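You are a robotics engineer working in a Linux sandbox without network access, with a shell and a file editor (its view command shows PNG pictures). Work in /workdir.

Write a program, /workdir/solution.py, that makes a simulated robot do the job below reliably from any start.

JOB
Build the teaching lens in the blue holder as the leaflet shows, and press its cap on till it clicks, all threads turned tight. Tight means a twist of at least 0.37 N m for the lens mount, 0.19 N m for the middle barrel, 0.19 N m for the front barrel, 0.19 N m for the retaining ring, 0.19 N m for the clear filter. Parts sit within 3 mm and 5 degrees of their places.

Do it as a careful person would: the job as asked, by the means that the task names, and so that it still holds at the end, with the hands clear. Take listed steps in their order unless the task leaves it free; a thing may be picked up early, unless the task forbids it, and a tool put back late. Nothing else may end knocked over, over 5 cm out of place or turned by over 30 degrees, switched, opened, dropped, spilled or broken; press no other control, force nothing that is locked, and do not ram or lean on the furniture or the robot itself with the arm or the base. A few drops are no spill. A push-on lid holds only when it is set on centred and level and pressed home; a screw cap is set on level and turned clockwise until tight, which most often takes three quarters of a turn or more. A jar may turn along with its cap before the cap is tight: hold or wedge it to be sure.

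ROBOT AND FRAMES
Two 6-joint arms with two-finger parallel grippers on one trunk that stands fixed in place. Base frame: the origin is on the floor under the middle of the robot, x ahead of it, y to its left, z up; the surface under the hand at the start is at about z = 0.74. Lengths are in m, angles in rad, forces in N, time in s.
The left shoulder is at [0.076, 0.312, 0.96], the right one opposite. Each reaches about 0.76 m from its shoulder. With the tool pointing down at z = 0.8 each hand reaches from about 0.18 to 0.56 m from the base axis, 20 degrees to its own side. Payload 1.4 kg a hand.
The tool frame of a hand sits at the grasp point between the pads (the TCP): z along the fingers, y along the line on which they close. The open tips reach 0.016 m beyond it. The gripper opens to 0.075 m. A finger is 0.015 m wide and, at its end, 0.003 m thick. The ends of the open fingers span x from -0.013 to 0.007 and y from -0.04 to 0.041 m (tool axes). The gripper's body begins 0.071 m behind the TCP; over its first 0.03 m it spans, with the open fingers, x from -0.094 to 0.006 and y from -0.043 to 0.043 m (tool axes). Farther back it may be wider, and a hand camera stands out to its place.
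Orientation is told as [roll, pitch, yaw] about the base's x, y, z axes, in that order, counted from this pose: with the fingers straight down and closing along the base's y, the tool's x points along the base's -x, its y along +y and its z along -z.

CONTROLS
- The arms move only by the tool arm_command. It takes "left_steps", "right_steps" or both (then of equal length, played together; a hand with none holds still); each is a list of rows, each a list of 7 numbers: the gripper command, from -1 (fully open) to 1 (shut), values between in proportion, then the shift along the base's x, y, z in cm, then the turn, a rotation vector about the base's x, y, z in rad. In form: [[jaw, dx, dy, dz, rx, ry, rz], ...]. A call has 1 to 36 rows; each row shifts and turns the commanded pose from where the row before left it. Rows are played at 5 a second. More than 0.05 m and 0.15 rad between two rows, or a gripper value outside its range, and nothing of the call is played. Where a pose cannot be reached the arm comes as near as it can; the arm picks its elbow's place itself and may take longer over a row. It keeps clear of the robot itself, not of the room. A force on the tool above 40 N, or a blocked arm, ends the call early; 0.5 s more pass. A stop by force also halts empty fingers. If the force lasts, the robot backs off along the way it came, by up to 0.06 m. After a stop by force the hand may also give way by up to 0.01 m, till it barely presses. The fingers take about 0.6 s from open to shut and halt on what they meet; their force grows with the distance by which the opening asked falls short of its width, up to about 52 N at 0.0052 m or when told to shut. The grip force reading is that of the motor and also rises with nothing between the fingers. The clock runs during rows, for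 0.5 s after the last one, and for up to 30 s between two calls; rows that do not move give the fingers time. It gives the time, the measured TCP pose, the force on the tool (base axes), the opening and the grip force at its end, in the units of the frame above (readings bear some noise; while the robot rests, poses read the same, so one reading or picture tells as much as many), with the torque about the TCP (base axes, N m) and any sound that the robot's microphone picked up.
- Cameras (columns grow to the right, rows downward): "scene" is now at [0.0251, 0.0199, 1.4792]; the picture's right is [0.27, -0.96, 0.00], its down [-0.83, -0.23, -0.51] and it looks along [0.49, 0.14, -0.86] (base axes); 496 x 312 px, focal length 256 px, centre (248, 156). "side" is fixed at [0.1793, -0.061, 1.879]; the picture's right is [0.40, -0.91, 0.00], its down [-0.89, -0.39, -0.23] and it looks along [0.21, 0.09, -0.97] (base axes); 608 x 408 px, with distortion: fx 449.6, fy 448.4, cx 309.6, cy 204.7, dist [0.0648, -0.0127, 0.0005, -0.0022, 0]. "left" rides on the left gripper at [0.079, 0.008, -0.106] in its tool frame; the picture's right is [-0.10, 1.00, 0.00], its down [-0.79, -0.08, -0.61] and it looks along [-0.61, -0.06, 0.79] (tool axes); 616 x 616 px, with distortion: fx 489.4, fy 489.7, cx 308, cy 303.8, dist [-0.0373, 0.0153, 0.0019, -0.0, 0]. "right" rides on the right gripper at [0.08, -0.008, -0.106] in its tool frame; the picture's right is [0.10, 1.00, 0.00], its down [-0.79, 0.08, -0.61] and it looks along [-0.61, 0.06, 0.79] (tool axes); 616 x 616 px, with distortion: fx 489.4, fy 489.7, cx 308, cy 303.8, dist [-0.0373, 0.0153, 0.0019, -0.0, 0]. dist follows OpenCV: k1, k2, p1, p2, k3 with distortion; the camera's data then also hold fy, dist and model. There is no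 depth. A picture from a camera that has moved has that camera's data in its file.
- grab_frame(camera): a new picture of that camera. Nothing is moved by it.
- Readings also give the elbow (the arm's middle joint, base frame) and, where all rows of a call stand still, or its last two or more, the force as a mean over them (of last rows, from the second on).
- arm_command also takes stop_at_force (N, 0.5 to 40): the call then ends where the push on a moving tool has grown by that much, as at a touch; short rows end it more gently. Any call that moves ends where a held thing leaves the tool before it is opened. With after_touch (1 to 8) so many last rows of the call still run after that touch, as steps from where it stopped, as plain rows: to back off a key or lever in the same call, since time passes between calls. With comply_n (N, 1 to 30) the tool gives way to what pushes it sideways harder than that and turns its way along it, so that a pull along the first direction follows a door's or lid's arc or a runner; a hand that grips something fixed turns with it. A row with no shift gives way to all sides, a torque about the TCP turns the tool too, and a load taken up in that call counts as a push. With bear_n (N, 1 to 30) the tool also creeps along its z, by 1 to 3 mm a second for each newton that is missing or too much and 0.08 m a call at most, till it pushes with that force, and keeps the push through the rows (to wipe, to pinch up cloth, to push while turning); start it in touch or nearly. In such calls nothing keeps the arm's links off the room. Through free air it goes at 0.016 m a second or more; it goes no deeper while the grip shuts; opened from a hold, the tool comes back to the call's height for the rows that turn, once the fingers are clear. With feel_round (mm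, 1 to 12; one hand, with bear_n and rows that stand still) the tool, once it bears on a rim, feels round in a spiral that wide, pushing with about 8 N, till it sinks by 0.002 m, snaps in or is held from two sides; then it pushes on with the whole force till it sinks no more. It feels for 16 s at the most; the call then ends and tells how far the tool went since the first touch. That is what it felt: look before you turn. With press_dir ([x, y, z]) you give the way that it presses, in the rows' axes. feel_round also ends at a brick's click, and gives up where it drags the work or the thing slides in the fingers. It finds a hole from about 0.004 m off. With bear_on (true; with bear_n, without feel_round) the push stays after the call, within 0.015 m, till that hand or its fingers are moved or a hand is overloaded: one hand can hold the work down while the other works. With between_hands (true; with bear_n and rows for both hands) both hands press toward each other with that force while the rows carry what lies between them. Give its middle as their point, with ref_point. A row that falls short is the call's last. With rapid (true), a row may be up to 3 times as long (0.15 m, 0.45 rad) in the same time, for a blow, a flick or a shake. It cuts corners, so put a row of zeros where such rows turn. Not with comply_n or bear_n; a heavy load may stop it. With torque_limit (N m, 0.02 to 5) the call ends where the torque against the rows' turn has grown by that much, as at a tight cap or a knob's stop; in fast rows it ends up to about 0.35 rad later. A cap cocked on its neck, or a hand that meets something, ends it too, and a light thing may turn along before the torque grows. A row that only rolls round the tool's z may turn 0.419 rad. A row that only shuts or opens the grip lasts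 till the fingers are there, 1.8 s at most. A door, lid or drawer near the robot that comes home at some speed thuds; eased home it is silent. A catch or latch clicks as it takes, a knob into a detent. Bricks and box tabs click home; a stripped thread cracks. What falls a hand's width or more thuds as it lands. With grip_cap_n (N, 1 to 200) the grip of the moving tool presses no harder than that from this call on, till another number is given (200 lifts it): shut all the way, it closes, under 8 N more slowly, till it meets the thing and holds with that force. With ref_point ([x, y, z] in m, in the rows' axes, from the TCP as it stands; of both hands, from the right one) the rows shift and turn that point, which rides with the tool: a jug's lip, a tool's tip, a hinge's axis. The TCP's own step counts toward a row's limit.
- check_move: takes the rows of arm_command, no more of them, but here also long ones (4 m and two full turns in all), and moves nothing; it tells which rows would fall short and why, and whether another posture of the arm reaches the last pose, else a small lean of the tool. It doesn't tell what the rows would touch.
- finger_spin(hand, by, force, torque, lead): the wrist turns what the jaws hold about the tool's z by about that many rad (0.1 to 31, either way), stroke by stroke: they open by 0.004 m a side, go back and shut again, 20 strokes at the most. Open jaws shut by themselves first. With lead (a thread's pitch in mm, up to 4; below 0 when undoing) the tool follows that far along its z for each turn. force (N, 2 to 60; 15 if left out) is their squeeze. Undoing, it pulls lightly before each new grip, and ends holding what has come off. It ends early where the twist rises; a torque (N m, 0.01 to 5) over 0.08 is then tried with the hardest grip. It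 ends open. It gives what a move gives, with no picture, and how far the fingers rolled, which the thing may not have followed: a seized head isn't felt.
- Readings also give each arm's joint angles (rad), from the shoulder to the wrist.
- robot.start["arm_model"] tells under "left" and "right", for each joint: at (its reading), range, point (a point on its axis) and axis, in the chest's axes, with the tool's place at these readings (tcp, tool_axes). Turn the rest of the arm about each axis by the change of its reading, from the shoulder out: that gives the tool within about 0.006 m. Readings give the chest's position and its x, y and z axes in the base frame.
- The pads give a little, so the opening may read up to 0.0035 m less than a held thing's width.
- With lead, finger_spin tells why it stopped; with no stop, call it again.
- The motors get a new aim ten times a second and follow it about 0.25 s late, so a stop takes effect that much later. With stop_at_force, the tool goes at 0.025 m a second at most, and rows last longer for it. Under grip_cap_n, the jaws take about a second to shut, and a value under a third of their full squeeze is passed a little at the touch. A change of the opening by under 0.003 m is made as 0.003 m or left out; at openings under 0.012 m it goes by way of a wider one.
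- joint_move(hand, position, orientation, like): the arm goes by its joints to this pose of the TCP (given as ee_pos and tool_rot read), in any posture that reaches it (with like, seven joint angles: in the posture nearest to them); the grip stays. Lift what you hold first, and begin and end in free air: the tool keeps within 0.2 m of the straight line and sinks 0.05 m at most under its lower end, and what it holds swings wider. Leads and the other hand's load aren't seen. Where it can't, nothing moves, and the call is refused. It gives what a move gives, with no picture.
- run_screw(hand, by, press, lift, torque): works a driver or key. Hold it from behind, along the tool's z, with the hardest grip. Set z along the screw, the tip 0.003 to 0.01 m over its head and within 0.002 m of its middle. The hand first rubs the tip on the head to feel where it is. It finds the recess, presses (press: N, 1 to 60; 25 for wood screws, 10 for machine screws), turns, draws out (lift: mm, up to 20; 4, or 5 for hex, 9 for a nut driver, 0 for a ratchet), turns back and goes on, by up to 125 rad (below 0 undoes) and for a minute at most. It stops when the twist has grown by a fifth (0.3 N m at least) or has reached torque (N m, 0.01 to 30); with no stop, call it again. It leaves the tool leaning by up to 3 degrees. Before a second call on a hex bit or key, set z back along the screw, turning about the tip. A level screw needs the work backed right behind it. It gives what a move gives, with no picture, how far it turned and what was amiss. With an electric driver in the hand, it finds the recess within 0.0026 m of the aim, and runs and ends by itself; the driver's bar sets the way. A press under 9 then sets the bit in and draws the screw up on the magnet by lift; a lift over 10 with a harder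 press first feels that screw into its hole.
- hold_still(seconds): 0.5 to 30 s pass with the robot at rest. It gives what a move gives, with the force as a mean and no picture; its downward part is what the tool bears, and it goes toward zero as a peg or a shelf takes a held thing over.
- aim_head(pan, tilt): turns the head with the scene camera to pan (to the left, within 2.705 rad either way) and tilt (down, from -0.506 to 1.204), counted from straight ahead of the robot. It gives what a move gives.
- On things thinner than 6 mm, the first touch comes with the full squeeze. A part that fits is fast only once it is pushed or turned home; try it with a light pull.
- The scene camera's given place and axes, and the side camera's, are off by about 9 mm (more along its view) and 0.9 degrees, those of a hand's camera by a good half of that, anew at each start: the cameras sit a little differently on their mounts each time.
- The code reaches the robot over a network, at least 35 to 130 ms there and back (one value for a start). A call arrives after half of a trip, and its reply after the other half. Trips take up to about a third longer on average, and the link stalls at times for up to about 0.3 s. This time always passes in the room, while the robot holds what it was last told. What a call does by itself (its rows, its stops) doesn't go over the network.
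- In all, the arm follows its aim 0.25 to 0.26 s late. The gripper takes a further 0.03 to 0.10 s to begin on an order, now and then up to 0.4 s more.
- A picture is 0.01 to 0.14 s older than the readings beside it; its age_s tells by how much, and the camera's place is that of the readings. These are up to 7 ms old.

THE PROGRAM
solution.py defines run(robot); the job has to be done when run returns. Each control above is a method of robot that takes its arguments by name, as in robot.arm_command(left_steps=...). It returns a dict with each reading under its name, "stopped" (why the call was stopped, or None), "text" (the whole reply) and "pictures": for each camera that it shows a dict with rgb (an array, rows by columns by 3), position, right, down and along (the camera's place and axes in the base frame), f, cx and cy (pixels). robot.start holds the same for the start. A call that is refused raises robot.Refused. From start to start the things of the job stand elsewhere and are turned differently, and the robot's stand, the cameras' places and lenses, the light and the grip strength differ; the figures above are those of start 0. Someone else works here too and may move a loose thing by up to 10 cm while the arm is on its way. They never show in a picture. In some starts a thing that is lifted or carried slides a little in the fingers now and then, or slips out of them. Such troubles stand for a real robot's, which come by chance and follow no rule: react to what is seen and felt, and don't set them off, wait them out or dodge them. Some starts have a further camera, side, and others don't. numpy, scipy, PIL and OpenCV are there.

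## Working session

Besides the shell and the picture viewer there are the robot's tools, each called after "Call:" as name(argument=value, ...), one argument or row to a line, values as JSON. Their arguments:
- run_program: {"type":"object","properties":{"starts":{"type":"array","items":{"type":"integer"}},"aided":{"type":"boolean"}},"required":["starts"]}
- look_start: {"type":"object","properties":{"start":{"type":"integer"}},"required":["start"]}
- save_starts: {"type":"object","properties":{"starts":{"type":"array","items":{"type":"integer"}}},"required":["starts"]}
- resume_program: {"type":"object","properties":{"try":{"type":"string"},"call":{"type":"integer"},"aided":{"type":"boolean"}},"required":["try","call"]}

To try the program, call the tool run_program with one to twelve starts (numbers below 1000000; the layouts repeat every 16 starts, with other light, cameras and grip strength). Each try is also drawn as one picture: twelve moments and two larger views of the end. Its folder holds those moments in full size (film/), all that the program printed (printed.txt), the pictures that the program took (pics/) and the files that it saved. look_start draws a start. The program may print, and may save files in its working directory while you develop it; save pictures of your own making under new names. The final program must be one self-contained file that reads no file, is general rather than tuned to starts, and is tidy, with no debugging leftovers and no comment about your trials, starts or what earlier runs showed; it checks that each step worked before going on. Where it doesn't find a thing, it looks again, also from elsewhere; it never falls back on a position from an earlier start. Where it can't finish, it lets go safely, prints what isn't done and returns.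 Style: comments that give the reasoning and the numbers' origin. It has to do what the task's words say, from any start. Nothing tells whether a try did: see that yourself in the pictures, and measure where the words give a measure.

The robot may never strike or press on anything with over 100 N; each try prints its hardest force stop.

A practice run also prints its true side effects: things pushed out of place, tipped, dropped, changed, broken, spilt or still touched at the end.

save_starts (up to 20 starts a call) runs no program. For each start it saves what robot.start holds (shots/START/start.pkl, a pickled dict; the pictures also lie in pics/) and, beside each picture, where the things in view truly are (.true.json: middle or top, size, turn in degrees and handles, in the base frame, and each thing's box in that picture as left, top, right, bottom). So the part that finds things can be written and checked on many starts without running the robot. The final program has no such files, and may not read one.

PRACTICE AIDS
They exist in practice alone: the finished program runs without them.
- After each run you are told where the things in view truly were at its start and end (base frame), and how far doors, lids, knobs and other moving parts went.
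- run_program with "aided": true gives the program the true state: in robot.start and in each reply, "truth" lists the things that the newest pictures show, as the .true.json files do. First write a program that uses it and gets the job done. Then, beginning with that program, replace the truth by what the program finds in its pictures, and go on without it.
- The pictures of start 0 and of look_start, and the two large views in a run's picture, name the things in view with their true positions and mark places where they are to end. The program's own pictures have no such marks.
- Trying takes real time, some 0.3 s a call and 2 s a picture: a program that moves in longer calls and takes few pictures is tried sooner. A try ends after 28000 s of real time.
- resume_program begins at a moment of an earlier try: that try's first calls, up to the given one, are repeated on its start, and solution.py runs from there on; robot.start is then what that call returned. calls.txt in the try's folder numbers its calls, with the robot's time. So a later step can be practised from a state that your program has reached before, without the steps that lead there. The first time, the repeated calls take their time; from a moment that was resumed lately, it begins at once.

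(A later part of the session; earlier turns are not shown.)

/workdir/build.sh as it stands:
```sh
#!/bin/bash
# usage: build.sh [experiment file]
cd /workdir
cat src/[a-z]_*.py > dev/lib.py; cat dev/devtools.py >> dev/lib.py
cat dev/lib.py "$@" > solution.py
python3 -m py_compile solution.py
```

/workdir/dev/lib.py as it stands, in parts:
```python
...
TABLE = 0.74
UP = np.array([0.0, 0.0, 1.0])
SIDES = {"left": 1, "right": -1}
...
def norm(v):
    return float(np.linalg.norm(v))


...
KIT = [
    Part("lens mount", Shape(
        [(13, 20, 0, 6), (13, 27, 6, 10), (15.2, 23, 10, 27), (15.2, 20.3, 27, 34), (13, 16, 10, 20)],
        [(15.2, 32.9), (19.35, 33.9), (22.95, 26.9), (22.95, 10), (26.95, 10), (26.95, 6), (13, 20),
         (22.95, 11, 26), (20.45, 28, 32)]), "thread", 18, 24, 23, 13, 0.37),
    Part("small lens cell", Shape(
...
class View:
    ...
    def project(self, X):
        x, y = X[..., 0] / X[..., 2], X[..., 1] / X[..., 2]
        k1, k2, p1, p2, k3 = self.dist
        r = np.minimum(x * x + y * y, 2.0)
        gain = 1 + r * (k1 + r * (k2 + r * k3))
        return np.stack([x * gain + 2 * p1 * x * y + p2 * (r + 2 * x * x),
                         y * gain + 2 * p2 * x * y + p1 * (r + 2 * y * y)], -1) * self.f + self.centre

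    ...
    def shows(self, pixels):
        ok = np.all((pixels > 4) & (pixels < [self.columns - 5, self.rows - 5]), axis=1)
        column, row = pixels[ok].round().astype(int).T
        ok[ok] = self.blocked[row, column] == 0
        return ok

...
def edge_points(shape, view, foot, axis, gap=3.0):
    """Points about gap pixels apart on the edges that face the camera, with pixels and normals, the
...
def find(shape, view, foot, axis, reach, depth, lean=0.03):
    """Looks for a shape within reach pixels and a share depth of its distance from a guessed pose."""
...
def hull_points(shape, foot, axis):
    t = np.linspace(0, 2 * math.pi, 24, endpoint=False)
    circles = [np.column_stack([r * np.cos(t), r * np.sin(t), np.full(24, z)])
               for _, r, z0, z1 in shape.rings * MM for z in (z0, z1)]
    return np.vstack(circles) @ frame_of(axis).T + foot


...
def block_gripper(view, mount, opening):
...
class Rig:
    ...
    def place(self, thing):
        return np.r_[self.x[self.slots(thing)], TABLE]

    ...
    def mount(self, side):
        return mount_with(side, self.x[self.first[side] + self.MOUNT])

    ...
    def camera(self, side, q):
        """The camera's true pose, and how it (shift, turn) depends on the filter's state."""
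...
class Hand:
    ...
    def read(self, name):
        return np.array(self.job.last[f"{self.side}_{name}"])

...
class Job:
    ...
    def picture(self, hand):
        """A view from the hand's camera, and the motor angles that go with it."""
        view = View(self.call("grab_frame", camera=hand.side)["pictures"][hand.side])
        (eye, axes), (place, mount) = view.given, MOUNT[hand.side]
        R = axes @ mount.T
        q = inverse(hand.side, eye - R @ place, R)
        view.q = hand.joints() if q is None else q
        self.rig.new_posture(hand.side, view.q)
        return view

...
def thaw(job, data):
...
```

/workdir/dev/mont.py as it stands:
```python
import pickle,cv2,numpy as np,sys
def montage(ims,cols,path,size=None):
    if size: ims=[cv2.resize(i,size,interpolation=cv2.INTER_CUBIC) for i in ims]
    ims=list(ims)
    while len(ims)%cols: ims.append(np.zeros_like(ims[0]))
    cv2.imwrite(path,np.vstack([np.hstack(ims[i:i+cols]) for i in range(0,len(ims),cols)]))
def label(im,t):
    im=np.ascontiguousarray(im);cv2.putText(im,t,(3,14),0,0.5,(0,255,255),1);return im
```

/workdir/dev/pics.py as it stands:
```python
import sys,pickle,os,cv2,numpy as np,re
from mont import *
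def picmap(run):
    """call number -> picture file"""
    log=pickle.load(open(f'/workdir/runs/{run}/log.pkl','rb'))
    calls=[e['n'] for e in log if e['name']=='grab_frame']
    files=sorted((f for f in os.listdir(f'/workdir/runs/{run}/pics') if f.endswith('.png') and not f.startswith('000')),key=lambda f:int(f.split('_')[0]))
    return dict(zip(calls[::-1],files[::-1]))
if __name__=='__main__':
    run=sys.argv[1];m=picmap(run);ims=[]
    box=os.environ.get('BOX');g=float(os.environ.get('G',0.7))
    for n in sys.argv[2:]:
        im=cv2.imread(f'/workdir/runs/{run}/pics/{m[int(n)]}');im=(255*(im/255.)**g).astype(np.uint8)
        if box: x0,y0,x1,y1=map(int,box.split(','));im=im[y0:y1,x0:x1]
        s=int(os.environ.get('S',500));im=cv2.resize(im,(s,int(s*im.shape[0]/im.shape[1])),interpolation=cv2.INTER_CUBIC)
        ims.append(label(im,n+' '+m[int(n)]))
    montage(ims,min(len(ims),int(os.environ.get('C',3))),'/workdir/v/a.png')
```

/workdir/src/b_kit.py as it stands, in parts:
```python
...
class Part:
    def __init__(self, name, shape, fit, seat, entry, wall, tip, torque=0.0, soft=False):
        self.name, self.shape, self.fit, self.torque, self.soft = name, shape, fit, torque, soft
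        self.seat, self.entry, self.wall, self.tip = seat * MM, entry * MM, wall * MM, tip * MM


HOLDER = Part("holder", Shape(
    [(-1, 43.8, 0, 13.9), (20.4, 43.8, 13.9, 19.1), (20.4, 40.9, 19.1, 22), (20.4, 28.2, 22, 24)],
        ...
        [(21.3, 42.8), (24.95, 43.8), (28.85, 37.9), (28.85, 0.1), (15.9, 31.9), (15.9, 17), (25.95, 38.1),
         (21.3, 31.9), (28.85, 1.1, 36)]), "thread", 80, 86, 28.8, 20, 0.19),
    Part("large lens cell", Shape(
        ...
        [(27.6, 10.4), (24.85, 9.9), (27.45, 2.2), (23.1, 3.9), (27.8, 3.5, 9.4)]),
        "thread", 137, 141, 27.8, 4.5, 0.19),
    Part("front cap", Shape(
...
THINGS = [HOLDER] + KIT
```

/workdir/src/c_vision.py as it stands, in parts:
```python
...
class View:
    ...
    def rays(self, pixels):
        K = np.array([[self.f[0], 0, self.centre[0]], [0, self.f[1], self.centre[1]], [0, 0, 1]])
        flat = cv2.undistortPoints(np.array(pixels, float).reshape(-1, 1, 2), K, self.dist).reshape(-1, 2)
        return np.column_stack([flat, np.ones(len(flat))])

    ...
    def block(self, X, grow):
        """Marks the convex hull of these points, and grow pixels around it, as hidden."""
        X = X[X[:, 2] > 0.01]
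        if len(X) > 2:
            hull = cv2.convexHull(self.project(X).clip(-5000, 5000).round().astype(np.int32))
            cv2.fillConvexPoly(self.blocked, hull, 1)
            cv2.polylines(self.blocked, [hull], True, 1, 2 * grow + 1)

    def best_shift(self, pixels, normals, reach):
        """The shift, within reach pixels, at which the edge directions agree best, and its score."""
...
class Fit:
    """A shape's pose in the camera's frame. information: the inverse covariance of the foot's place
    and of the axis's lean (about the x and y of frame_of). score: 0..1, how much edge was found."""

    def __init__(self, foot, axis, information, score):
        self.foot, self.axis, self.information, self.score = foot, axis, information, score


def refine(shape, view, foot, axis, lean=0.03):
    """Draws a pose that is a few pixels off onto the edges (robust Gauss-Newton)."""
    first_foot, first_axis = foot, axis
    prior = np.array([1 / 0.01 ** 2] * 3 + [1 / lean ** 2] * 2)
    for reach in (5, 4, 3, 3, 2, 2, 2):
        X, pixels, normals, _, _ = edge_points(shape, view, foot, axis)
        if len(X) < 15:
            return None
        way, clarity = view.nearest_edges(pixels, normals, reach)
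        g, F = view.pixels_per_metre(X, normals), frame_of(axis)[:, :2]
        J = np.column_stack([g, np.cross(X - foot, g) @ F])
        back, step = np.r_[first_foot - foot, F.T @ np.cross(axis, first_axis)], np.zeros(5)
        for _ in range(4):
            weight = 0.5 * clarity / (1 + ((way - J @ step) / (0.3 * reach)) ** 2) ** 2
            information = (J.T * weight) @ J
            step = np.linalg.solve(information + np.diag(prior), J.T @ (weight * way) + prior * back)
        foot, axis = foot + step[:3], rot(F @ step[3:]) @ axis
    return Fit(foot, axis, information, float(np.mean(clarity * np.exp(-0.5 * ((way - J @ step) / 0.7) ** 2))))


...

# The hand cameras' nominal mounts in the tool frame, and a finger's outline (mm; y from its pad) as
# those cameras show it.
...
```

```bash
cd /workdir/dev; cat > off.py <<'EOF'
import sys,pickle,os,json,glob,time
import lib
from lib import *
from pics import picmap
lib.say=lambda *a:None
def load_pic(run,f):
    d=json.load(open(f'/workdir/runs/{run}/pics/{f[:-4]}.json'));d['rgb']=cv2.imread(f'/workdir/runs/{run}/pics/{f}')[...,::-1].copy();return d
class Fake:
    Refused=Exception
    def __init__(s,start): s.start=start
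def open_run(run):
    log=pickle.load(open(f'/workdir/runs/{run}/log.pkl','rb'));m=picmap(run)
    truth={}
    for e in log:
        for t in e['r'].get('truth') or []: truth.setdefault(t['name'],t)
    start=next(e['r'] for e in log if 'clock' in e['r'])
    return log,m,truth,start
def at(run,log,m,start,n):
    """job and view at picture call n"""
    e=next(e for e in log if e['n']==n);job=Job(Fake(start));thaw(job,e['state']);job.last=thaw(job,e['state'])['last']
    pic=load_pic(run,m[n]);side=e['k']['camera']
    job.robot.grab_frame=lambda camera:{'pictures':{camera:pic}}
    hand=job.hands[side];return job,hand,job.picture(hand)
SURVEYS=sorted(os.path.basename(r) for r in glob.glob('/workdir/runs/02[01]_*'))
EOF
cat > t30.py <<'EOF'
from off import *
def work(run):
    log,m,truth,start=open_run(run);out=[]
    ns=[e['n'] for e in log if e['name']=='grab_frame' and e['k']['camera']!='scene']
    for n in ns:
        job,hand,view=at(run,log,m,start,n);rig=job.rig
        if rig.C[rig.first[hand.side]+2,rig.first[hand.side]+2]>0.044**2: continue
        eye,axes,_=rig.camera(hand.side,view.q);block_gripper(view,rig.mount(hand.side),0.075)
        for part in KIT:
            if part.name not in truth: continue
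            foot=axes.T@(np.r_[truth[part.name]['centre'][:2],TABLE]-eye)
            if foot[2]<0.05 or norm(foot)>0.45: continue
            share=edge_points(part.shape,view,foot,axes[2])[4]
            if share<0.9: continue
            fit=find(part.shape,view,foot,axes[2],25,0.04)
            if fit is None: continue
            sc=[]
            for o in KIT:
                mid=fit.foot+fit.axis*part.shape.height/2;r=axes@mid;P=eye+r*(TABLE+o.shape.height/2-eye[2])/r[2]-UP*o.shape.height/2
                f=find(o.shape,view,axes.T@(P-eye),axes[2],10,0.0)
                sc.append((0,0) if f is None else (f.score,(eye+axes@f.foot)[2]-TABLE))
            mask=np.zeros((616,616),np.uint8);cv2.fillConvexPoly(mask,cv2.convexHull(view.project(hull_points(part.shape,fit.foot,fit.axis)).round().astype(np.int32)),1)
            out.append((run,n,KIT.index(part),norm(foot),math.acos(-axes[2]@foot/norm(foot)),np.array(sc),(eye+axes@fit.foot)-np.r_[truth[part.name]['centre'][:2],TABLE],hand.side))
    return out
if __name__=='__main__':
    from multiprocessing import Pool
    cv2.setNumThreads(1)
    r=sum(Pool(2).map(work,SURVEYS[::2]),[]);pickle.dump(r,open('t30.pkl','wb'))
    for i,p in enumerate(KIT):
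        s=np.array([o[5][:,0] for o in r if o[2]==i]);other=np.delete(s,i,1).max(1)
        print('%-16s'%p.name,len(s),'own %.2f min %.2f'%(s[:,i].mean(),s[:,i].min()),'wrong',(other>s[:,i]).sum(),(s.mean(0)*100).round().astype(int))
    for side in SIDES: e=np.array([o[6] for o in r if o[7]==side]);print(side,e.mean(0)*1e3,e.std(0)*1e3,abs(e).max(0)*1e3)
EOF
export OMP_NUM_THREADS=1 OPENBLAS_NUM_THREADS=1; time python3 t30.py
```

```text
lens mount       27 own 0.80 min 0.69 wrong 0 [80 42 49 43 51 49 38 34 47 37 44 55]
small lens cell  34 own 0.79 min 0.67 wrong 0 [21 79 21 19 38 40 20 17 29 19 24 23]
aperture ring    13 own 0.87 min 0.82 wrong 3 [44 31 87 34 37 35 47 41 40 47 46 80]
middle barrel    29 own 0.69 min 0.60 wrong 1 [46 42 44 69 44 45 43 39 51 37 47 49]
iris unit        18 own 0.86 min 0.82 wrong 0 [25 41 24 20 86 45 21 20 36 22 26 24]
flat lens cell   25 own 0.67 min 0.11 wrong 3 [25 53 22 21 51 67 18 21 35 20 23 22]
focus ring       31 own 0.71 min 0.23 wrong 3 [35 32 46 37 33 31 71 31 37 42 43 51]
front barrel     31 own 0.67 min 0.60 wrong 3 [37 36 48 38 39 45 42 67 39 41 45 50]
large lens cell  29 own 0.74 min 0.11 wrong 3 [30 39 29 27 44 41 26 23 74 26 32 29]
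retaining ring   25 own 0.61 min 0.30 wrong 15 [36 36 51 34 39 40 57 38 40 61 45 62]
clear filter     35 own 0.55 min 0.29 wrong 22 [32 26 43 28 31 30 38 29 40 39 55 60]
front cap        47 own 0.68 min 0.11 wrong 2 [25 23 33 22 23 23 33 19 28 33 45 68]
left [ 1.5489 -1.384   0.0792] [8.6655 8.248  3.6646] [18.6758 25.7568 21.9379]
right [ 0.6323 -2.3171 -1.544 ] [10.2073 10.1461  5.4512] [24.464  27.5388 22.0751]
real	0m40.510s
user	1m10.637s
sys	0m0.474s
```

```bash
cd /workdir/dev; cat > t30.py <<'EOF'
from off import *
def tone(shape,view,fit):
    outline=cv2.convexHull(view.project(hull_points(shape,fit.foot,fit.axis)).astype(np.float32))[:,0]
    c=outline.mean(0);pts=np.vstack([outline+(np.roll(outline,1,0)-outline)*t for t in (0,.33,.67)])
    res=[]
    for s in (0.93,1.25):
        px=c+(pts-c)*s;px=px[view.shows(px)]
        if len(px)<5: return np.zeros(3)
        res.append(np.median(view.smooth[px[:,1].round().astype(int),px[:,0].round().astype(int)],0)+8)
    r,g,b=np.log(res[0]/res[1]);return np.array([g,r-g,g-b])
def work(run):
    log,m,truth,start=open_run(run);out=[]
    ns=[e['n'] for e in log if e['name']=='grab_frame' and e['k']['camera']!='scene']
    for n in ns:
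        job,hand,view=at(run,log,m,start,n);rig=job.rig
        if rig.C[rig.first[hand.side]+2,rig.first[hand.side]+2]>0.044**2: continue
        eye,axes,_=rig.camera(hand.side,view.q);block_gripper(view,rig.mount(hand.side),0.075)
        for part in KIT:
            if part.name not in truth: continue
            foot=axes.T@(np.r_[truth[part.name]['centre'][:2],TABLE]-eye)
            if foot[2]<0.05 or norm(foot)>0.45: continue
            share=edge_points(part.shape,view,foot,axes[2])[4]
            if share<0.9: continue
            fit=find(part.shape,view,foot,axes[2],45,0.04)
            if fit is None or fit.score<0.35: continue
            sc=[]
            for o in KIT:
                mid=fit.foot+fit.axis*part.shape.height/2;r=axes@mid;P=eye+r*(TABLE+o.shape.height/2-eye[2])/r[2]-UP*o.shape.height/2
                f=find(o.shape,view,axes.T@(P-eye),axes[2],10,0.0)
                sc.append((0,)*7 if f is None else (f.score,(eye+axes@f.foot)[2]-TABLE,len(edge_points(o.shape,view,f.foot,f.axis)[0]),*tone(o.shape,view,f),norm(np.cross(f.axis,axes[2]))))
            out.append((run,n,KIT.index(part),norm(foot),math.acos(-axes[2]@foot/norm(foot)),np.array(sc),(eye+axes@fit.foot)-np.r_[truth[part.name]['centre'][:2],TABLE],hand.side))
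    return out
if __name__=='__main__':
    from multiprocessing import Pool
    cv2.setNumThreads(1)
    r=sum(Pool(2).map(work,SURVEYS),[]);pickle.dump(r,open('t30.pkl','wb'))
EOF
cat > t31.py <<'EOF'
from off import *
r=pickle.load(open('t30.pkl','rb'))
for i,p in enumerate(KIT):
    s=np.array([o[5] for o in r if o[2]==i]);own=s[:,i]
    ev=(s[:,:,0]-0.35)*s[:,:,2]; ev/=own[:,2:3]
    other=np.delete(ev,i,1).max(1)
    print('%-16s'%p.name,len(s),'own %.2f min %.2f'%(own[:,0].mean(),own[:,0].min()),'wrong',(other>ev[:,i]).sum(),(ev.mean(0)*100).round().astype(int),'tone',np.median(own[:,3:6],0).round(2),own[:,3:6].std(0).round(2),'z %.1f %.1f'%(own[:,1].mean()*1e3,own[:,1].std()*1e3))
EOF
export OMP_NUM_THREADS=1 OPENBLAS_NUM_THREADS=1; time python3 t30.py; python3 t31.py
```

```text
lens mount       49 own 0.78 min 0.62 wrong 0 [43  3  9  9  6  6  2 -1  6  2  7  7] tone [-0.52 -0.01 -0.03] [0.31 0.01 0.01] z 0.1 1.7
small lens cell  77 own 0.79 min 0.67 wrong 0 [-38  44 -29 -51   4   5 -33 -58  -9 -54 -26 -15] tone [-0.67  0.15  0.46] [0.21 0.1  0.07] z -1.0 2.1
aperture ring    36 own 0.84 min 0.78 wrong 0 [10 -3 49 -3  1 -1 12  8  3 16 10 24] tone [-1.42 -0.01 -0.03] [0.16 0.01 0.01] z 0.1 1.9
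middle barrel    54 own 0.69 min 0.60 wrong 0 [10  2  6 34  4  4  5  4  8  4  7  5] tone [-0.36 -0.01 -0.03] [0.17 0.01 0.01] z 0.1 2.1
iris unit        54 own 0.85 min 0.63 wrong 0 [-26   6 -21 -44  50   9 -26 -50   2 -40 -17 -10] tone [-1.42  0.94  0.04] [0.2  0.11 0.03] z -0.6 1.6
flat lens cell   45 own 0.69 min 0.47 wrong 7 [-24  18 -23 -39  18  34 -29 -44   2 -42 -22 -13] tone [-0.29 -0.01 -0.03] [0.17 0.01 0.01] z -1.0 2.3
focus ring       58 own 0.77 min 0.54 wrong 0 [ 3 -1 14  6 -1 -2 42 -5  2 15  9  9] tone [-1.57 -0.   -0.01] [0.16 0.02 0.03] z -0.3 2.2
front barrel     72 own 0.68 min 0.58 wrong 0 [ 0  0  5  3  1  3  4 33  1  5  5  4] tone [-0.14  0.01  0.02] [0.07 0.01 0.02] z 0.3 1.9
large lens cell  58 own 0.80 min 0.55 wrong 0 [ -6   4  -8 -17   9   6 -13 -28  45 -19  -3  -3] tone [-0.71  0.16  0.52] [0.16 0.02 0.08] z -0.4 2.0
retaining ring   45 own 0.65 min 0.45 wrong 0 [ 2  1 11  0  2  2 15  4  2 30  7 10] tone [-1.7   0.   -0.03] [0.14 0.02 0.02] z -0.7 2.2
clear filter     80 own 0.56 min 0.29 wrong 17 [ -4  -4   8 -11  -2  -2   3  -9   2   8  21  14] tone [-0.35 -0.01 -0.02] [0.12 0.01 0.02] z 0.3 2.7
front cap        82 own 0.70 min 0.51 wrong 4 [-22 -11  -1 -33 -13 -13  -2 -43  -9  -1  21  35] tone [-1.45  0.   -0.02] [0.09 0.02 0.01] z -0.5 2.0
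real	1m26.311s
user	2m36.310s
sys	0m1.044s
```

```bash
cd /workdir; python3 - <<'EOF'
import re
s=open('src/b_kit.py').read()
s=s.replace('''    def __init__(self, name, shape, fit, seat, entry, wall, tip, torque=0.0, soft=False):
        self.name, self.shape, self.fit, self.torque, self.soft = name, shape, fit, torque, soft
''','''    def __init__(self, name, colour, shape, fit, seat, entry, wall, tip, torque=0.0, soft=False):
        self.name, self.colour, self.shape = name, np.array(colour), shape
        self.fit, self.torque, self.soft = fit, torque, soft
''')
s=s.replace('HOLDER = Part(','''# Colours as tone() gives them.
BLACK, GREY, GOLD, RED, BLUE = (-1.5, 0, 0), (-0.35, 0, 0), (-0.7, 0.15, 0.5), (-1.4, 0.9, 0), (-0.9, -0.5, -0.45)

HOLDER = Part(''')
for n,c in {'holder':'BLUE','lens mount':'GREY','small lens cell':'GOLD','aperture ring':'BLACK','middle barrel':'GREY','iris unit':'RED','flat lens cell':'GREY','focus ring':'BLACK','front barrel':'GREY','large lens cell':'GOLD','retaining ring':'BLACK','clear filter':'GREY','front cap':'BLACK'}.items():
    s=s.replace('Part("%s", '%n,'Part("%s", %s, '%(n,c))
s=s.replace('"thread", 80, 86,','"thread", 80, 99,').replace('"thread", 137, 141','"thread", 138, 141')
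open('src/b_kit.py','w').write(s)
s=open('src/c_vision.py').read()
s=s.replace('''    and of the axis's lean (about the x and y of frame_of). score: 0..1, how much edge was found."""

    def __init__(self, foot, axis, information, score):
        self.foot, self.axis, self.information, self.score = foot, axis, information, score
''','''    and of the axis's lean (about the x and y of frame_of). score: 0..1, how much of the edge was
    found. share: how much of it is in view. evidence: grows with the length of edge found beyond the
    0.35 that a wrong shape gets by chance, so a plain shape does not win over a richer one."""

    def __init__(self, foot, axis, information, matches, share):
        self.foot, self.axis, self.information, self.share = foot, axis, information, share
        self.score, self.evidence = float(matches.mean()), float((matches - 0.35).sum())
''')
s=s.replace('''        X, pixels, normals, _, _ = edge_points(shape, view, foot, axis)
        if len(X) < 15:''','''        X, pixels, normals, _, share = edge_points(shape, view, foot, axis)
        if len(X) < 15:''')
s=s.replace('''information, float(np.mean(clarity * np.exp(-0.5 * ((way - J @ step) / 0.7) ** 2))))''','''information, clarity * np.exp(-0.5 * ((way - J @ step) / 0.7) ** 2), share)''')
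s=s.replace('''# The hand cameras' nominal''','''def tone(shape, view, foot, axis):
    """The colour just inside a shape's outline against that of the table just outside, which
    cancels light and colour cast: log ratios of green, of red to green and of green to blue."""
    corners = cv2.convexHull(view.project(hull_points(shape, foot, axis)).astype(np.float32))[:, 0]
    outline = np.vstack([corners + (np.roll(corners, 1, 0) - corners) * t for t in (0, 0.33, 0.67)])
    centre, bands = corners.mean(0), []
    for scale in (0.93, 1.25):
        pixels = centre + (outline - centre) * scale
        columns, rows = pixels[view.shows(pixels)].round().astype(int).T
        if len(rows) < 5:
            return np.full(3, np.inf)
        bands.append(np.median(view.smooth[rows, columns], 0) + 8)
    red, green, blue = np.log(bands[0] / bands[1])
    return np.array([green, red - green, green - blue])


def has_colour(thing, view, foot, axis):
    """Metal mirrors its surroundings, so brightness counts for less than hue."""
    return norm((tone(thing.shape, view, foot, axis) - thing.colour) * [1, 1.8, 2.2]) < 0.8


def on_table(view, camera, pixel, height):
    """The foot (camera frame) of an upright thing whose point at this height shows at the pixel;
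    None if that lies outside the work area or too far off to tell parts apart."""
    eye, axes = camera
    ray = view.rays(pixel)[0]
    drop = -(axes @ ray)[2]
    if drop < 0.1:
        return None
    foot = ray * (eye[2] - TABLE - height) / drop - axes[2] * height
    x, y, _ = eye + axes @ foot
    return foot if norm(foot) < 0.47 and WORK_X[0] < x < WORK_X[1] and WORK_Y[0] < y < WORK_Y[1] else None


def identify(things, view, camera, pixel, depth):
    """Which of these things stands on the table within about 3 cm of a pixel: (thing, fit) or None."""
    up, found = camera[1][2], []
    for thing in things:
        shape = thing.shape
        foot = on_table(view, camera, pixel, shape.height / 2)
        if foot is None:
            continue
        X, pixels, normals, _, _ = edge_points(shape, view, foot, up, 6)
        if len(X) < 10:
            continue
        score, shift = view.best_shift(pixels, normals, int(0.03 * view.f[0] / norm(foot)))
        foot = on_table(view, camera, pixel + shift, shape.height / 2)
        if score > 0.25 and foot is not None and has_colour(thing, view, foot, up):
            fit = find(shape, view, foot, up, 6, depth)
            if fit is not None and fit.score > 0.42 and has_colour(thing, view, fit.foot, fit.axis):
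                found.append((thing, fit))
    return max(found, key=lambda pair: pair[1].evidence, default=None)


def sightings(things, view, camera, depth):
    """Tries these things wherever the unblocked part of a picture is rich in edges. Yields
    (thing, fit) for each that shows nearly whole."""
    things, tried = list(things), np.zeros_like(view.blocked)
    edges = np.linalg.norm(view.directions, axis=2)
    for _ in range(60):
        busy = cv2.GaussianBlur(cv2.resize(edges * (view.blocked == 0), None, fx=0.25, fy=0.25,
                                           interpolation=cv2.INTER_AREA), (0, 0), 3) * (tried[::4, ::4] == 0)
        _, peak, _, (column, row) = cv2.minMaxLoc(busy)
        if peak < 0.3 or not things:
            return
        pixel = np.array([4 * column + 2, 4 * row + 2])
        found = identify(things, view, camera, pixel, depth)
        if found is None:
            cv2.circle(tried, tuple(pixel.tolist()), 36, 1, -1)
            continue
        thing, fit = found
        view.block(hull_points(thing.shape, fit.foot, fit.axis), 4)
        if fit.share > 0.85:
            things.remove(thing)
            yield found


# The hand cameras' nominal''')
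open('src/c_vision.py','w').write(s)
s=open('src/a_geometry.py').read()
s=s.replace('''UP = np''','''WORK_X, WORK_Y = (0.18, 0.82), (-0.62, 0.78)  # this robot's table; the next one has a kit of its own
UP = np''',1)
open('src/a_geometry.py','w').write(s)
EOF
./build.sh; cd dev; cat > t32.py <<'EOF'
from off import *
def work(run):
    log,m,truth,start=open_run(run);out=[]
    ns=[e['n'] for e in log if e['name']=='grab_frame' and e['k']['camera']!='scene']
    for n in ns:
        job,hand,view=at(run,log,m,start,n);rig=job.rig
        cal=rig.C[rig.first[hand.side]+2,rig.first[hand.side]+2]<0.044**2
        if rig.C[rig.first[hand.side]+6,rig.first[hand.side]+6]>0.004**2: continue
        eye,axes,_=rig.camera(hand.side,view.q);block_gripper(view,rig.mount(hand.side),0.075)
        T={p:np.r_[truth[p.name]['centre'][:2],TABLE] for p in KIT if p.name in truth};T[HOLDER]=rig.place(HOLDER)
        vis=[p for p in T if (axes.T@(T[p]-eye))[2]>0.05 and norm(T[p]-eye)<0.42 and edge_points(p.shape,view,axes.T@(T[p]-eye),axes[2])[4]>0.99]
        t=time.time();got=[]
        for p,fit in sightings(THINGS,view,(eye,axes),0.04):
            P=eye+axes@fit.foot;near=min(T,key=lambda o:norm(T[o]-P));kind='ok' if near is p and norm(T[p]-P)<0.045 else ('as '+near.name if norm(T[near]-P)<0.04 else 'ghost')
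            got.append(p);out.append((kind,run,n,p.name,round(fit.score,2),round(fit.evidence),round(fit.share,2),P.round(3),round(norm(fit.foot),2),round(norm(np.cross(fit.axis,axes[2])),3),cal))
        for p in vis:
            if p not in got: out.append(('missed',run,n,p.name,0,0,0,T[p].round(3),round(norm(T[p]-eye),2),0,cal))
        out.append(('time',time.time()-t))
    return out
if __name__=='__main__':
    from multiprocessing import Pool
    import collections
    cv2.setNumThreads(1)
    r=sum(Pool(2).map(work,SURVEYS[::int(sys.argv[1])]),[]);pickle.dump(r,open('t32.pkl','wb'))
    print(collections.Counter((o[0],o[3]) for o in r if o[0] not in('time','ok')),sum(o[0]=='ok' for o in r),np.mean([o[1] for o in r if o[0]=='time']))
    for o in [o for o in r if o[0] not in('ok','time')][:40]: print(*o)
EOF
export OMP_NUM_THREADS=1 OPENBLAS_NUM_THREADS=1; time python3 t32.py 4
```

```text
Counter({('ghost', 'flat lens cell'): 25, ('ghost', 'clear filter'): 6, ('ghost', 'lens mount'): 5, ('ghost', 'front barrel'): 4, ('missed', 'small lens cell'): 4, ('as retaining ring', 'aperture ring'): 3, ('ghost', 'middle barrel'): 3, ('missed', 'front cap'): 3, ('as holder', 'flat lens cell'): 2, ('missed', 'focus ring'): 2, ('missed', 'holder'): 2, ('as small lens cell', 'flat lens cell'): 2, ('ghost', 'front cap'): 1, ('ghost', 'small lens cell'): 1, ('missed', 'retaining ring'): 1, ('as front cap', 'retaining ring'): 1, ('as holder', 'lens mount'): 1, ('missed', 'aperture ring'): 1, ('as retaining ring', 'focus ring'): 1}) 227 2.061385798043218
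as retaining ring 020_start100 9 aperture ring 0.61 80 1.0 [0.415 0.108 0.735] 0.27 0.04 False
ghost 020_start100 9 front cap 0.43 11 1.0 [0.476 0.204 0.744] 0.33 0.028 False
as holder 020_start100 9 flat lens cell 0.43 15 1.0 [0.515 0.105 0.746] 0.25 0.022 False
ghost 020_start100 9 clear filter 0.45 25 1.0 [0.568 0.192 0.732] 0.34 0.022 False
ghost 020_start100 9 small lens cell 0.52 19 1.0 [0.375 0.257 0.741] 0.39 0.007 False
missed 020_start100 9 focus ring 0 0 0 [0.486 0.263 0.74 ] 0.38 0 False
missed 020_start100 9 retaining ring 0 0 0 [0.412 0.141 0.74 ] 0.29 0 False
missed 020_start100 9 holder 0 0 0 [0.5   0.141 0.74 ] 0.28 0 False
ghost 020_start100 11 front barrel 0.45 25 1.0 [0.692 0.248 0.739] 0.45 0.01 True
ghost 020_start100 11 flat lens cell 0.64 30 1.0 [0.703 0.107 0.748] 0.44 0.004 True
ghost 020_start100 11 middle barrel 0.46 27 1.0 [0.732 0.191 0.734] 0.48 0.014 True
ghost 020_start100 13 lens mount 0.45 21 1.0 [0.736 0.182 0.741] 0.45 0.029 True
ghost 020_start100 15 flat lens cell 0.43 9 1.0 [0.717 0.287 0.735] 0.44 0.005 True
ghost 020_start100 21 flat lens cell 0.59 24 1.0 [0.742 0.108 0.74 ] 0.47 0.002 True
ghost 020_start100 38 flat lens cell 0.5 16 1.0 [0.748 0.093 0.741] 0.43 0.005 True
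missed 020_start100 38 focus ring 0 0 0 [0.486 0.263 0.74 ] 0.3 0 True
ghost 020_start100 44 flat lens cell 0.51 18 1.0 [0.751 0.08  0.743] 0.41 0.016 True
missed 020_start100 44 front cap 0 0 0 [0.59  0.244 0.74 ] 0.27 0 True
ghost 020_start100 50 flat lens cell 0.5 17 1.0 [0.736 0.091 0.751] 0.4 0.01 True
ghost 020_start100 52 flat lens cell 0.5 16 1.0 [0.743 0.085 0.742] 0.45 0.006 True
as small lens cell 020_start96 11 flat lens cell 0.52 21 1.0 [0.614 0.172 0.737] 0.37 0.008 True
missed 020_start96 11 small lens cell 0 0 0 [0.593 0.159 0.74 ] 0.35 0 True
ghost 020_start96 13 flat lens cell 0.48 12 1.0 [0.726 0.261 0.734] 0.48 0.008 True
ghost 020_start96 13 clear filter 0.43 13 1.0 [ 0.751 -0.003  0.735] 0.47 0.023 True
missed 020_start96 13 small lens cell 0 0 0 [0.593 0.159 0.74 ] 0.33 0 True
ghost 020_start96 21 flat lens cell 0.53 19 1.0 [0.72 0.1  0.74] 0.45 0.004 True
ghost 020_start96 38 flat lens cell 0.55 23 1.0 [0.695 0.256 0.752] 0.4 0.012 True
ghost 020_start96 42 flat lens cell 0.44 9 1.0 [0.811 0.139 0.735] 0.47 0.004 True
ghost 020_start96 44 flat lens cell 0.53 23 1.0 [0.71  0.09  0.748] 0.37 0.01 True
ghost 020_start96 50 flat lens cell 0.55 22 1.0 [0.739 0.087 0.727] 0.41 0.016 True
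ghost 020_start96 52 flat lens cell 0.45 11 1.0 [0.725 0.161 0.732] 0.42 0.01 True
as holder 020_start96 54 flat lens cell 0.46 15 1.0 [0.505 0.153 0.761] 0.34 0.006 True
missed 020_start96 54 holder 0 0 0 [0.515 0.147 0.74 ] 0.37 0 True
ghost 020_start96 62 middle barrel 0.45 27 1.0 [0.745 0.239 0.726] 0.46 0.019 True
ghost 021_start104 11 lens mount 0.47 25 1.0 [0.736 0.149 0.732] 0.48 0.007 True
ghost 021_start104 11 front barrel 0.43 23 0.86 [0.564 0.257 0.733] 0.36 0.022 True
ghost 021_start104 11 flat lens cell 0.42 7 1.0 [ 0.708 -0.027  0.732] 0.47 0.008 True
ghost 021_start104 13 lens mount 0.45 19 1.0 [0.737 0.232 0.734] 0.48 0.013 True
missed 021_start104 15 small lens cell 0 0 0 [0.429 0.316 0.74 ] 0.33 0 True
as front cap 021_start104 17 retaining ring 0.54 65 1.0 [0.344 0.126 0.724] 0.41 0.005 True
real	2m4.080s
user	4m2.800s
sys	0m0.362s
```

```bash
cd /workdir/dev; cat > t33.py <<'EOF'
from off import *
r=pickle.load(open('t32.pkl','rb'))
for p in THINGS:
    a=np.array([(o[4],o[5],o[5]*o[8],o[9],o[7][2]) for o in r if o[0]=='ok' and o[3]==p.name]);g=np.array([(o[4],o[5],o[5]*o[8]) for o in r if o[0][:2] in('gh','as') and o[3]==p.name])
    if len(a): print('%-16s'%p.name,len(a),'score',np.percentile(a[:,0],[0,10,50]),'ev',np.percentile(a[:,1],[0,10,50]),'ev*d',np.percentile(a[:,2],[0,10,50]).round(),'| false max',g.max(0) if len(g) else '')
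for run,n in (('020_start100',9),('020_start100',38),('020_start100',44),('020_start96',11),('020_start96',54),('021_start104',15),('021_start104',17)):
    log,m,truth,start=open_run(run);job,hand,view=at(run,log,m,start,n);rig=job.rig
    eye,axes,_=rig.camera(hand.side,view.q);block_gripper(view,rig.mount(hand.side),0.075)
    for o in r:
        if o[0]=='missed' and o[1:3]==(run,n):
            p=next(p for p in THINGS if p.name==o[3]);f=find(p.shape,view,axes.T@(o[7]-eye),axes[2],45,0.04);print(run,n,p.name,round(f.score,2),round(f.evidence),tone(p.shape,view,f.foot,f.axis).round(2),view.project(f.foot).round())
EOF
python3 t33.py
```

```text
holder           39 score [0.48  0.558 0.63 ] ev [ 93.  116.6 190. ] ev*d [25. 36. 50.] | false max 
lens mount       18 score [0.69  0.738 0.825] ev [103.  117.2 145. ] ev*d [38. 43. 50.] | false max [ 0.47 25.   12.  ]
small lens cell  17 score [0.72  0.736 0.84 ] ev [36.  42.2 60. ] ev*d [16. 16. 19.] | false max [ 0.52 19.    7.41]
aperture ring    8 score [0.8   0.835 0.885] ev [ 82.   93.9 110.5] ev*d [35. 38. 42.] | false max [ 0.61 80.   21.6 ]
middle barrel    16 score [0.53 0.65 0.7 ] ev [ 61.  87. 117.] ev*d [23. 37. 43.] | false max [ 0.46 27.   12.96]
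iris unit        12 score [0.82  0.83  0.855] ev [46.  49.6 61. ] ev*d [21. 22. 23.] | false max 
flat lens cell   12 score [0.59  0.622 0.765] ev [26.  32.1 50. ] ev*d [11. 12. 19.] | false max [ 0.64 30.   13.2 ]
focus ring       10 score [0.55  0.721 0.795] ev [54.  65.7 97. ] ev*d [16. 29. 35.] | false max [ 0.56 54.   16.2 ]
front barrel     18 score [0.61  0.644 0.695] ev [ 89.   94.4 125.5] ev*d [39. 40. 45.] | false max [ 0.5  33.   15.51]
large lens cell  14 score [0.76  0.803 0.84 ] ev [51.  69.9 77.5] ev*d [23. 25. 28.] | false max 
retaining ring   15 score [0.59 0.62 0.67] ev [ 78.  86. 115.] ev*d [32. 37. 43.] | false max [ 0.54 65.   26.65]
clear filter     24 score [0.43  0.473 0.565] ev [19.  28.3 64.5] ev*d [ 7. 10. 18.] | false max [ 0.46 25.    9.  ]
front cap        24 score [0.44  0.659 0.74 ] ev [15.  38.  48.5] ev*d [ 4. 14. 16.] | false max [ 0.43 11.    3.63]
020_start100 9 focus ring 0.62 55 [-1.87  0.   -0.02] [353. 204.]
020_start100 9 retaining ring 0.35 0 [-0.68  0.07  0.1 ] [482.  86.]
020_start100 9 holder 0.37 10 [-0.58 -0.36 -0.42] [274.  90.]
020_start100 38 focus ring 0.82 111 [-1.41 -0.   -0.03] [549. 107.]
020_start100 44 front cap 0.7 49 [-1.48 -0.   -0.05] [551. 188.]
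020_start96 11 small lens cell 0.69 41 [-0.6  -0.36  0.28] [309. 210.]
020_start96 54 holder 0.61 137 [-0.64 -0.31 -0.45] [259. 226.]
021_start104 15 small lens cell 0.89 47 [-0.76  0.19  0.57] [589. 273.]
021_start104 17 front cap 0.73 43 [-1.24 -0.01 -0.02] [373. 285.]
```

```bash
cd /workdir/dev; cat > t34.py <<'EOF'
from off import *
from mont import *
r=pickle.load(open('t32.pkl','rb'));ims=[]
sel=[o for o in r if o[0]=='ghost' and o[4]>=0.5][:14]+[o for o in r if o[0]=='ok' and o[3]=='flat lens cell'][:9]+sorted([o for o in r if o[0]=='ok' and o[3]=='clear filter'],key=lambda o:o[4])[:9]
for o in sel:
    run,n=o[1:3];log,m,truth,start=open_run(run);job,hand,view=at(run,log,m,start,n);eye,axes,_=job.rig.camera(hand.side,view.q)
    p=next(p for p in THINGS if p.name==o[3]);f=find(p.shape,view,axes.T@(o[7]-eye),axes[2],4,0.0)
    c=view.project(f.foot+f.axis*0.007);im=cv2.getRectSubPix(np.ascontiguousarray(view.rgb[...,::-1]),(120,120),tuple(c));im=cv2.resize(im,(240,240),interpolation=cv2.INTER_CUBIC)
    for q in edge_points(p.shape,view,f.foot,f.axis,5)[1]: im[tuple(((q-c)*2+119.5).round().astype(int).clip(0,239)[::-1])]=(0,0,255)
    ims.append(label(im,'%s %s %.2f'%(o[0],o[3][:5],o[4])))
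montage(ims,8,'/workdir/v/a.png')
EOF
python3 t34.py
```

```text
(no output)
```

View /workdir/v/a.png

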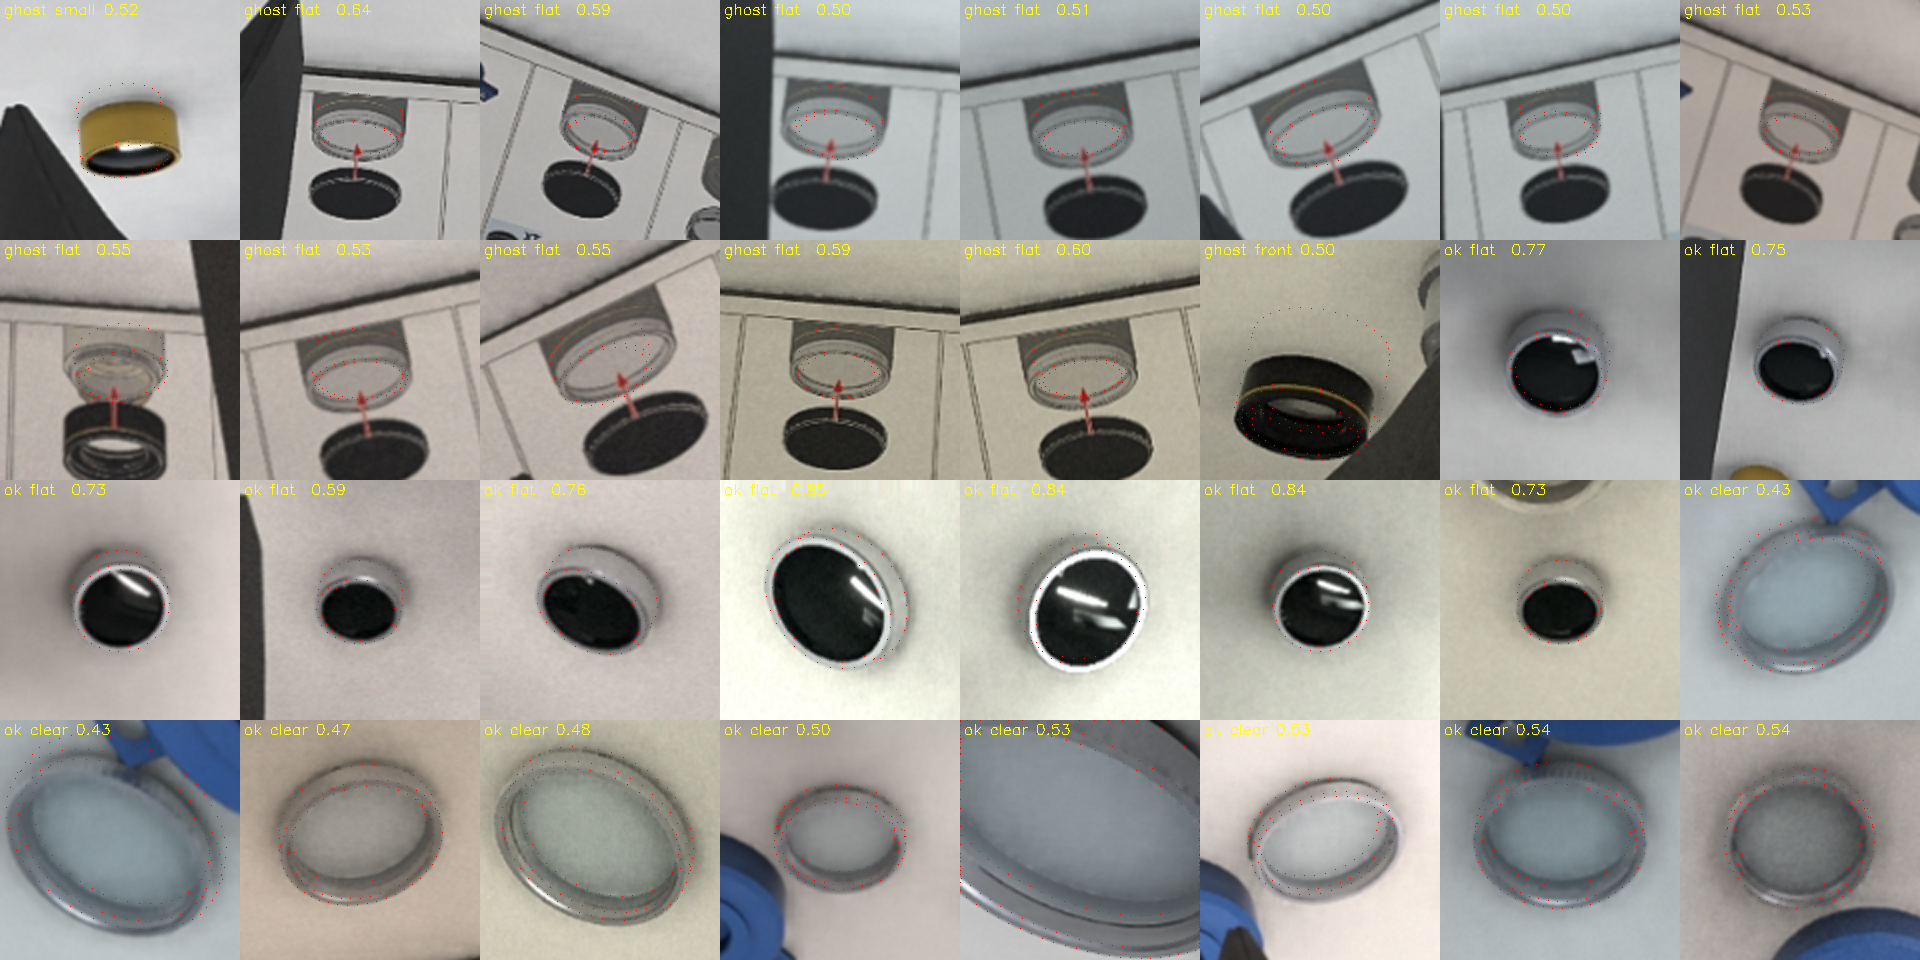

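```bash
cd /workdir; for f in $(grep -l MISS runs/02[01]*/say.txt); do echo $f; grep -v "^#" $f | grep -B3 -A3 MISS | cut -c1-110 | grep -v ^mount; done; grep -h -A3 "^mount" runs/02[01]*/say.txt | grep -A1 ^mount | grep holder | cut -c1-100
```

```text
runs/020_start100/say.txt
station right [0.4996 0.1407 0.74  ] 0.4 [0.4259 0.0625 0.9169]
  MISS holder score 0.70 share 1.00 [-27.5 -22.    6. ]
station right [0.4996 0.1407 0.74  ] 0.5 [0.4873 0.046  0.8709]
  seen holder score 0.68 share 1.00 miss [-20.1 -26.   -3.7] [4.9 0.5 0.5]
station right [0.5102 0.1501 0.74  ] 0.5 [0.4173 0.1273 0.8708]
  seen holder score 0.65 share 1.00 miss [-4.8 -9.  -2.1] [ 3.  -0.7 -2. ]
station right [0.5125 0.1505 0.74  ] 0.5 [0.4363 0.1234 0.8575]
  MISS holder score 0.33 share 1.00 [ 0.9  5.4 -4.3]
station right [0.5125 0.1505 0.74  ] 0.6 [0.4771 0.1025 0.8255]
  seen holder score 0.51 share 1.00 miss [-0.7  5.  -1.4] [0.  0.2 0.5]
rig right [ 15.0276 -40.2078  34.1632 -90.3116 -10.0266  70.2801  -5.4555   2.0094   4.0499  -7.7853 -11.3817 
runs/021_start105/say.txt
station left [0.5241 0.1368 0.74  ] 0.1 [0.5041 0.1652 0.902 ]
  seen holder score 0.56 share 1.00 miss [1.9 1.1 0.3] [ 0.1 -0.1 -0.1]
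station left [0.5252 0.136  0.74  ] 0.4 [0.48   0.1867 0.8696]
  MISS holder score 0.23 share 1.00 [7.5 2.6 6.5]
station left [0.5252 0.136  0.74  ] 0.3 [0.495  0.1422 0.8436]
  seen holder score 0.56 share 1.00 miss [-0.7  1.1  0.9] [ 0.7 -0.   0. ]
rig left [ -6.7019  -5.7432 -21.8685 -45.7365 -18.9973  41.813   -5.6692   0.6866   6.8979  -0.8995   0.9391  
runs/021_start107/say.txt
station right [0.5262 0.1404 0.74  ] 0.4 [0.4502 0.0645 0.9169]
  MISS holder score 0.33 share 1.00 [ 18.9  48.4 -16.1]
station right [0.5262 0.1404 0.74  ] 0.6 [0.5095 0.0443 0.858 ]
  seen holder score 0.62 share 1.00 miss [ 6.6 22.1 12.9] [-5.  -0.9 -1.9]
station right [0.5194 0.1354 0.74  ] 0.5 [0.436  0.118  0.8672]
runs/021_start108/say.txt
station left [0.5347 0.0866 0.74  ] 0.2 [0.5062 0.1244 0.8944]
  seen holder score 0.62 share 1.00 miss [ 1.4  0.3 -1.2] [0.1 0.2 0.2]
station left [0.5348 0.0866 0.74  ] 0.4 [0.4922 0.1343 0.8671]
  MISS holder score 0.21 share 1.00 [4.6 2.5 7. ]
station left [0.5348 0.0866 0.74  ] 0.3 [0.5075 0.0891 0.8409]
  seen holder score 0.60 share 1.00 miss [-0.1  0.3  1.3] [0.2 0.1 0.1]
rig left [ -3.0927  -3.2992 -23.0922 -67.3244 -10.5978  31.6596  -0.6907   4.8805   3.6946  -5.0661  -7.0369  
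  MISS holder score 0.70 share 1.00 [-27.5 -22.    6. ]
  seen holder score 0.56 share 1.00 miss [-4.3  7.9 11.8] [-0.8  0.6  0.6]
  seen holder score 0.70 share 1.00 miss [ 11.3 -11.3 -20.2] [ 0.2 -0.  -0.1]
  seen holder score 0.58 share 1.00 miss [-5.4 -2.9  1.3] [-1.1  0.1  0. ]
  seen holder score 0.62 share 1.00 miss [23.9  1.5 -2.9] [-0.9 -0.2 -0.3]
  seen holder score 0.54 share 1.00 miss [ -1.5 -20.  -12.1] [ 1.2 -0.6 -0.5]
  seen holder score 0.62 share 1.00 miss [  8.2  -7.8 -15.4] [-0.5  1.   2.4]
  seen holder score 0.55 share 1.00 miss [  1.  -16.4  -5.4] [3.1 0.1 0.2]
  seen holder score 0.61 share 1.00 miss [-13.4 -12.2  -1.2] [ 2.4 -0.1 -0.4]
  seen holder score 0.60 share 1.00 miss [-14.7   7.5   9.6] [-2.2 -1.4 -1.4]
  seen holder score 0.64 share 1.00 miss [-17.   -4.2  14.5] [ 1.1 -0.  -0.2]
  seen holder score 0.66 share 1.00 miss [-4.6  3.6 10.4] [ 1.  -0.7 -0.7]
  seen holder score 0.56 share 1.00 miss [ 13.5 -16.4 -22.3] [ 1.8  0.1 -0.1]
  seen holder score 0.58 share 1.00 miss [-2.3 -7.6 -5.4] [-2.1  1.1  1. ]
  seen holder score 0.61 share 1.00 miss [ 0.5  1.6 -3.4] [-2.4  0.8  1.3]
  seen holder score 0.61 share 1.00 miss [-10.2   1.7   9. ] [0.6 0.  0. ]
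  seen holder score 0.70 share 1.00 miss [-4.4 17.9 11. ] [-3.3 -0.6 -0.8]
  seen holder score 0.66 share 1.00 miss [-1.5 13.2 14.9] [-1.2 -0.6 -0.5]
  seen holder score 0.69 share 1.00 miss [ 6.6  7.  -4.9] [-2.7  0.5  1. ]
  seen holder score 0.58 share 1.00 miss [  3.2 -13.4   0.6] [4.  0.8 0.8]
  seen holder score 0.61 share 1.00 miss [7.5 4.5 8.1] [-1.2  1.5  2.8]
  seen holder score 0.66 share 1.00 miss [ 8.1 -6.4  2.6] [2.2 0.3 0.3]
  MISS holder score 0.33 share 1.00 [ 18.9  48.4 -16.1]
  seen holder score 0.53 share 1.00 miss [3.1 4.5 6.9] [-1.4  0.5  0.5]
  seen holder score 0.66 share 1.00 miss [  4.5 -21.3 -15.1] [2.5 0.3 0.4]
  seen holder score 0.61 share 1.00 miss [  1.9 -28.7 -11.7] [5.8 0.8 1.1]
  seen holder score 0.63 share 1.00 miss [  2.4 -12.7   0.5] [2.1 0.5 1.3]
  seen holder score 0.54 share 1.00 miss [ -1.  -11.4  -0.5] [ 1.8 -0.1 -0.1]
  seen holder score 0.59 share 1.00 miss [44.3 19.6 14.4] [-2.6  1.8  3.5]
  seen holder score 0.60 share 1.00 miss [ 16.1 -19.3 -11.3] [1.4 0.7 0.7]
  seen holder score 0.59 share 1.00 miss [11.  13.5  7.7] [-2.8  0.1  0.3]
  seen holder score 0.62 share 1.00 miss [-2.5 -6.2  3.2] [ 1.9 -1.  -1.1]
```

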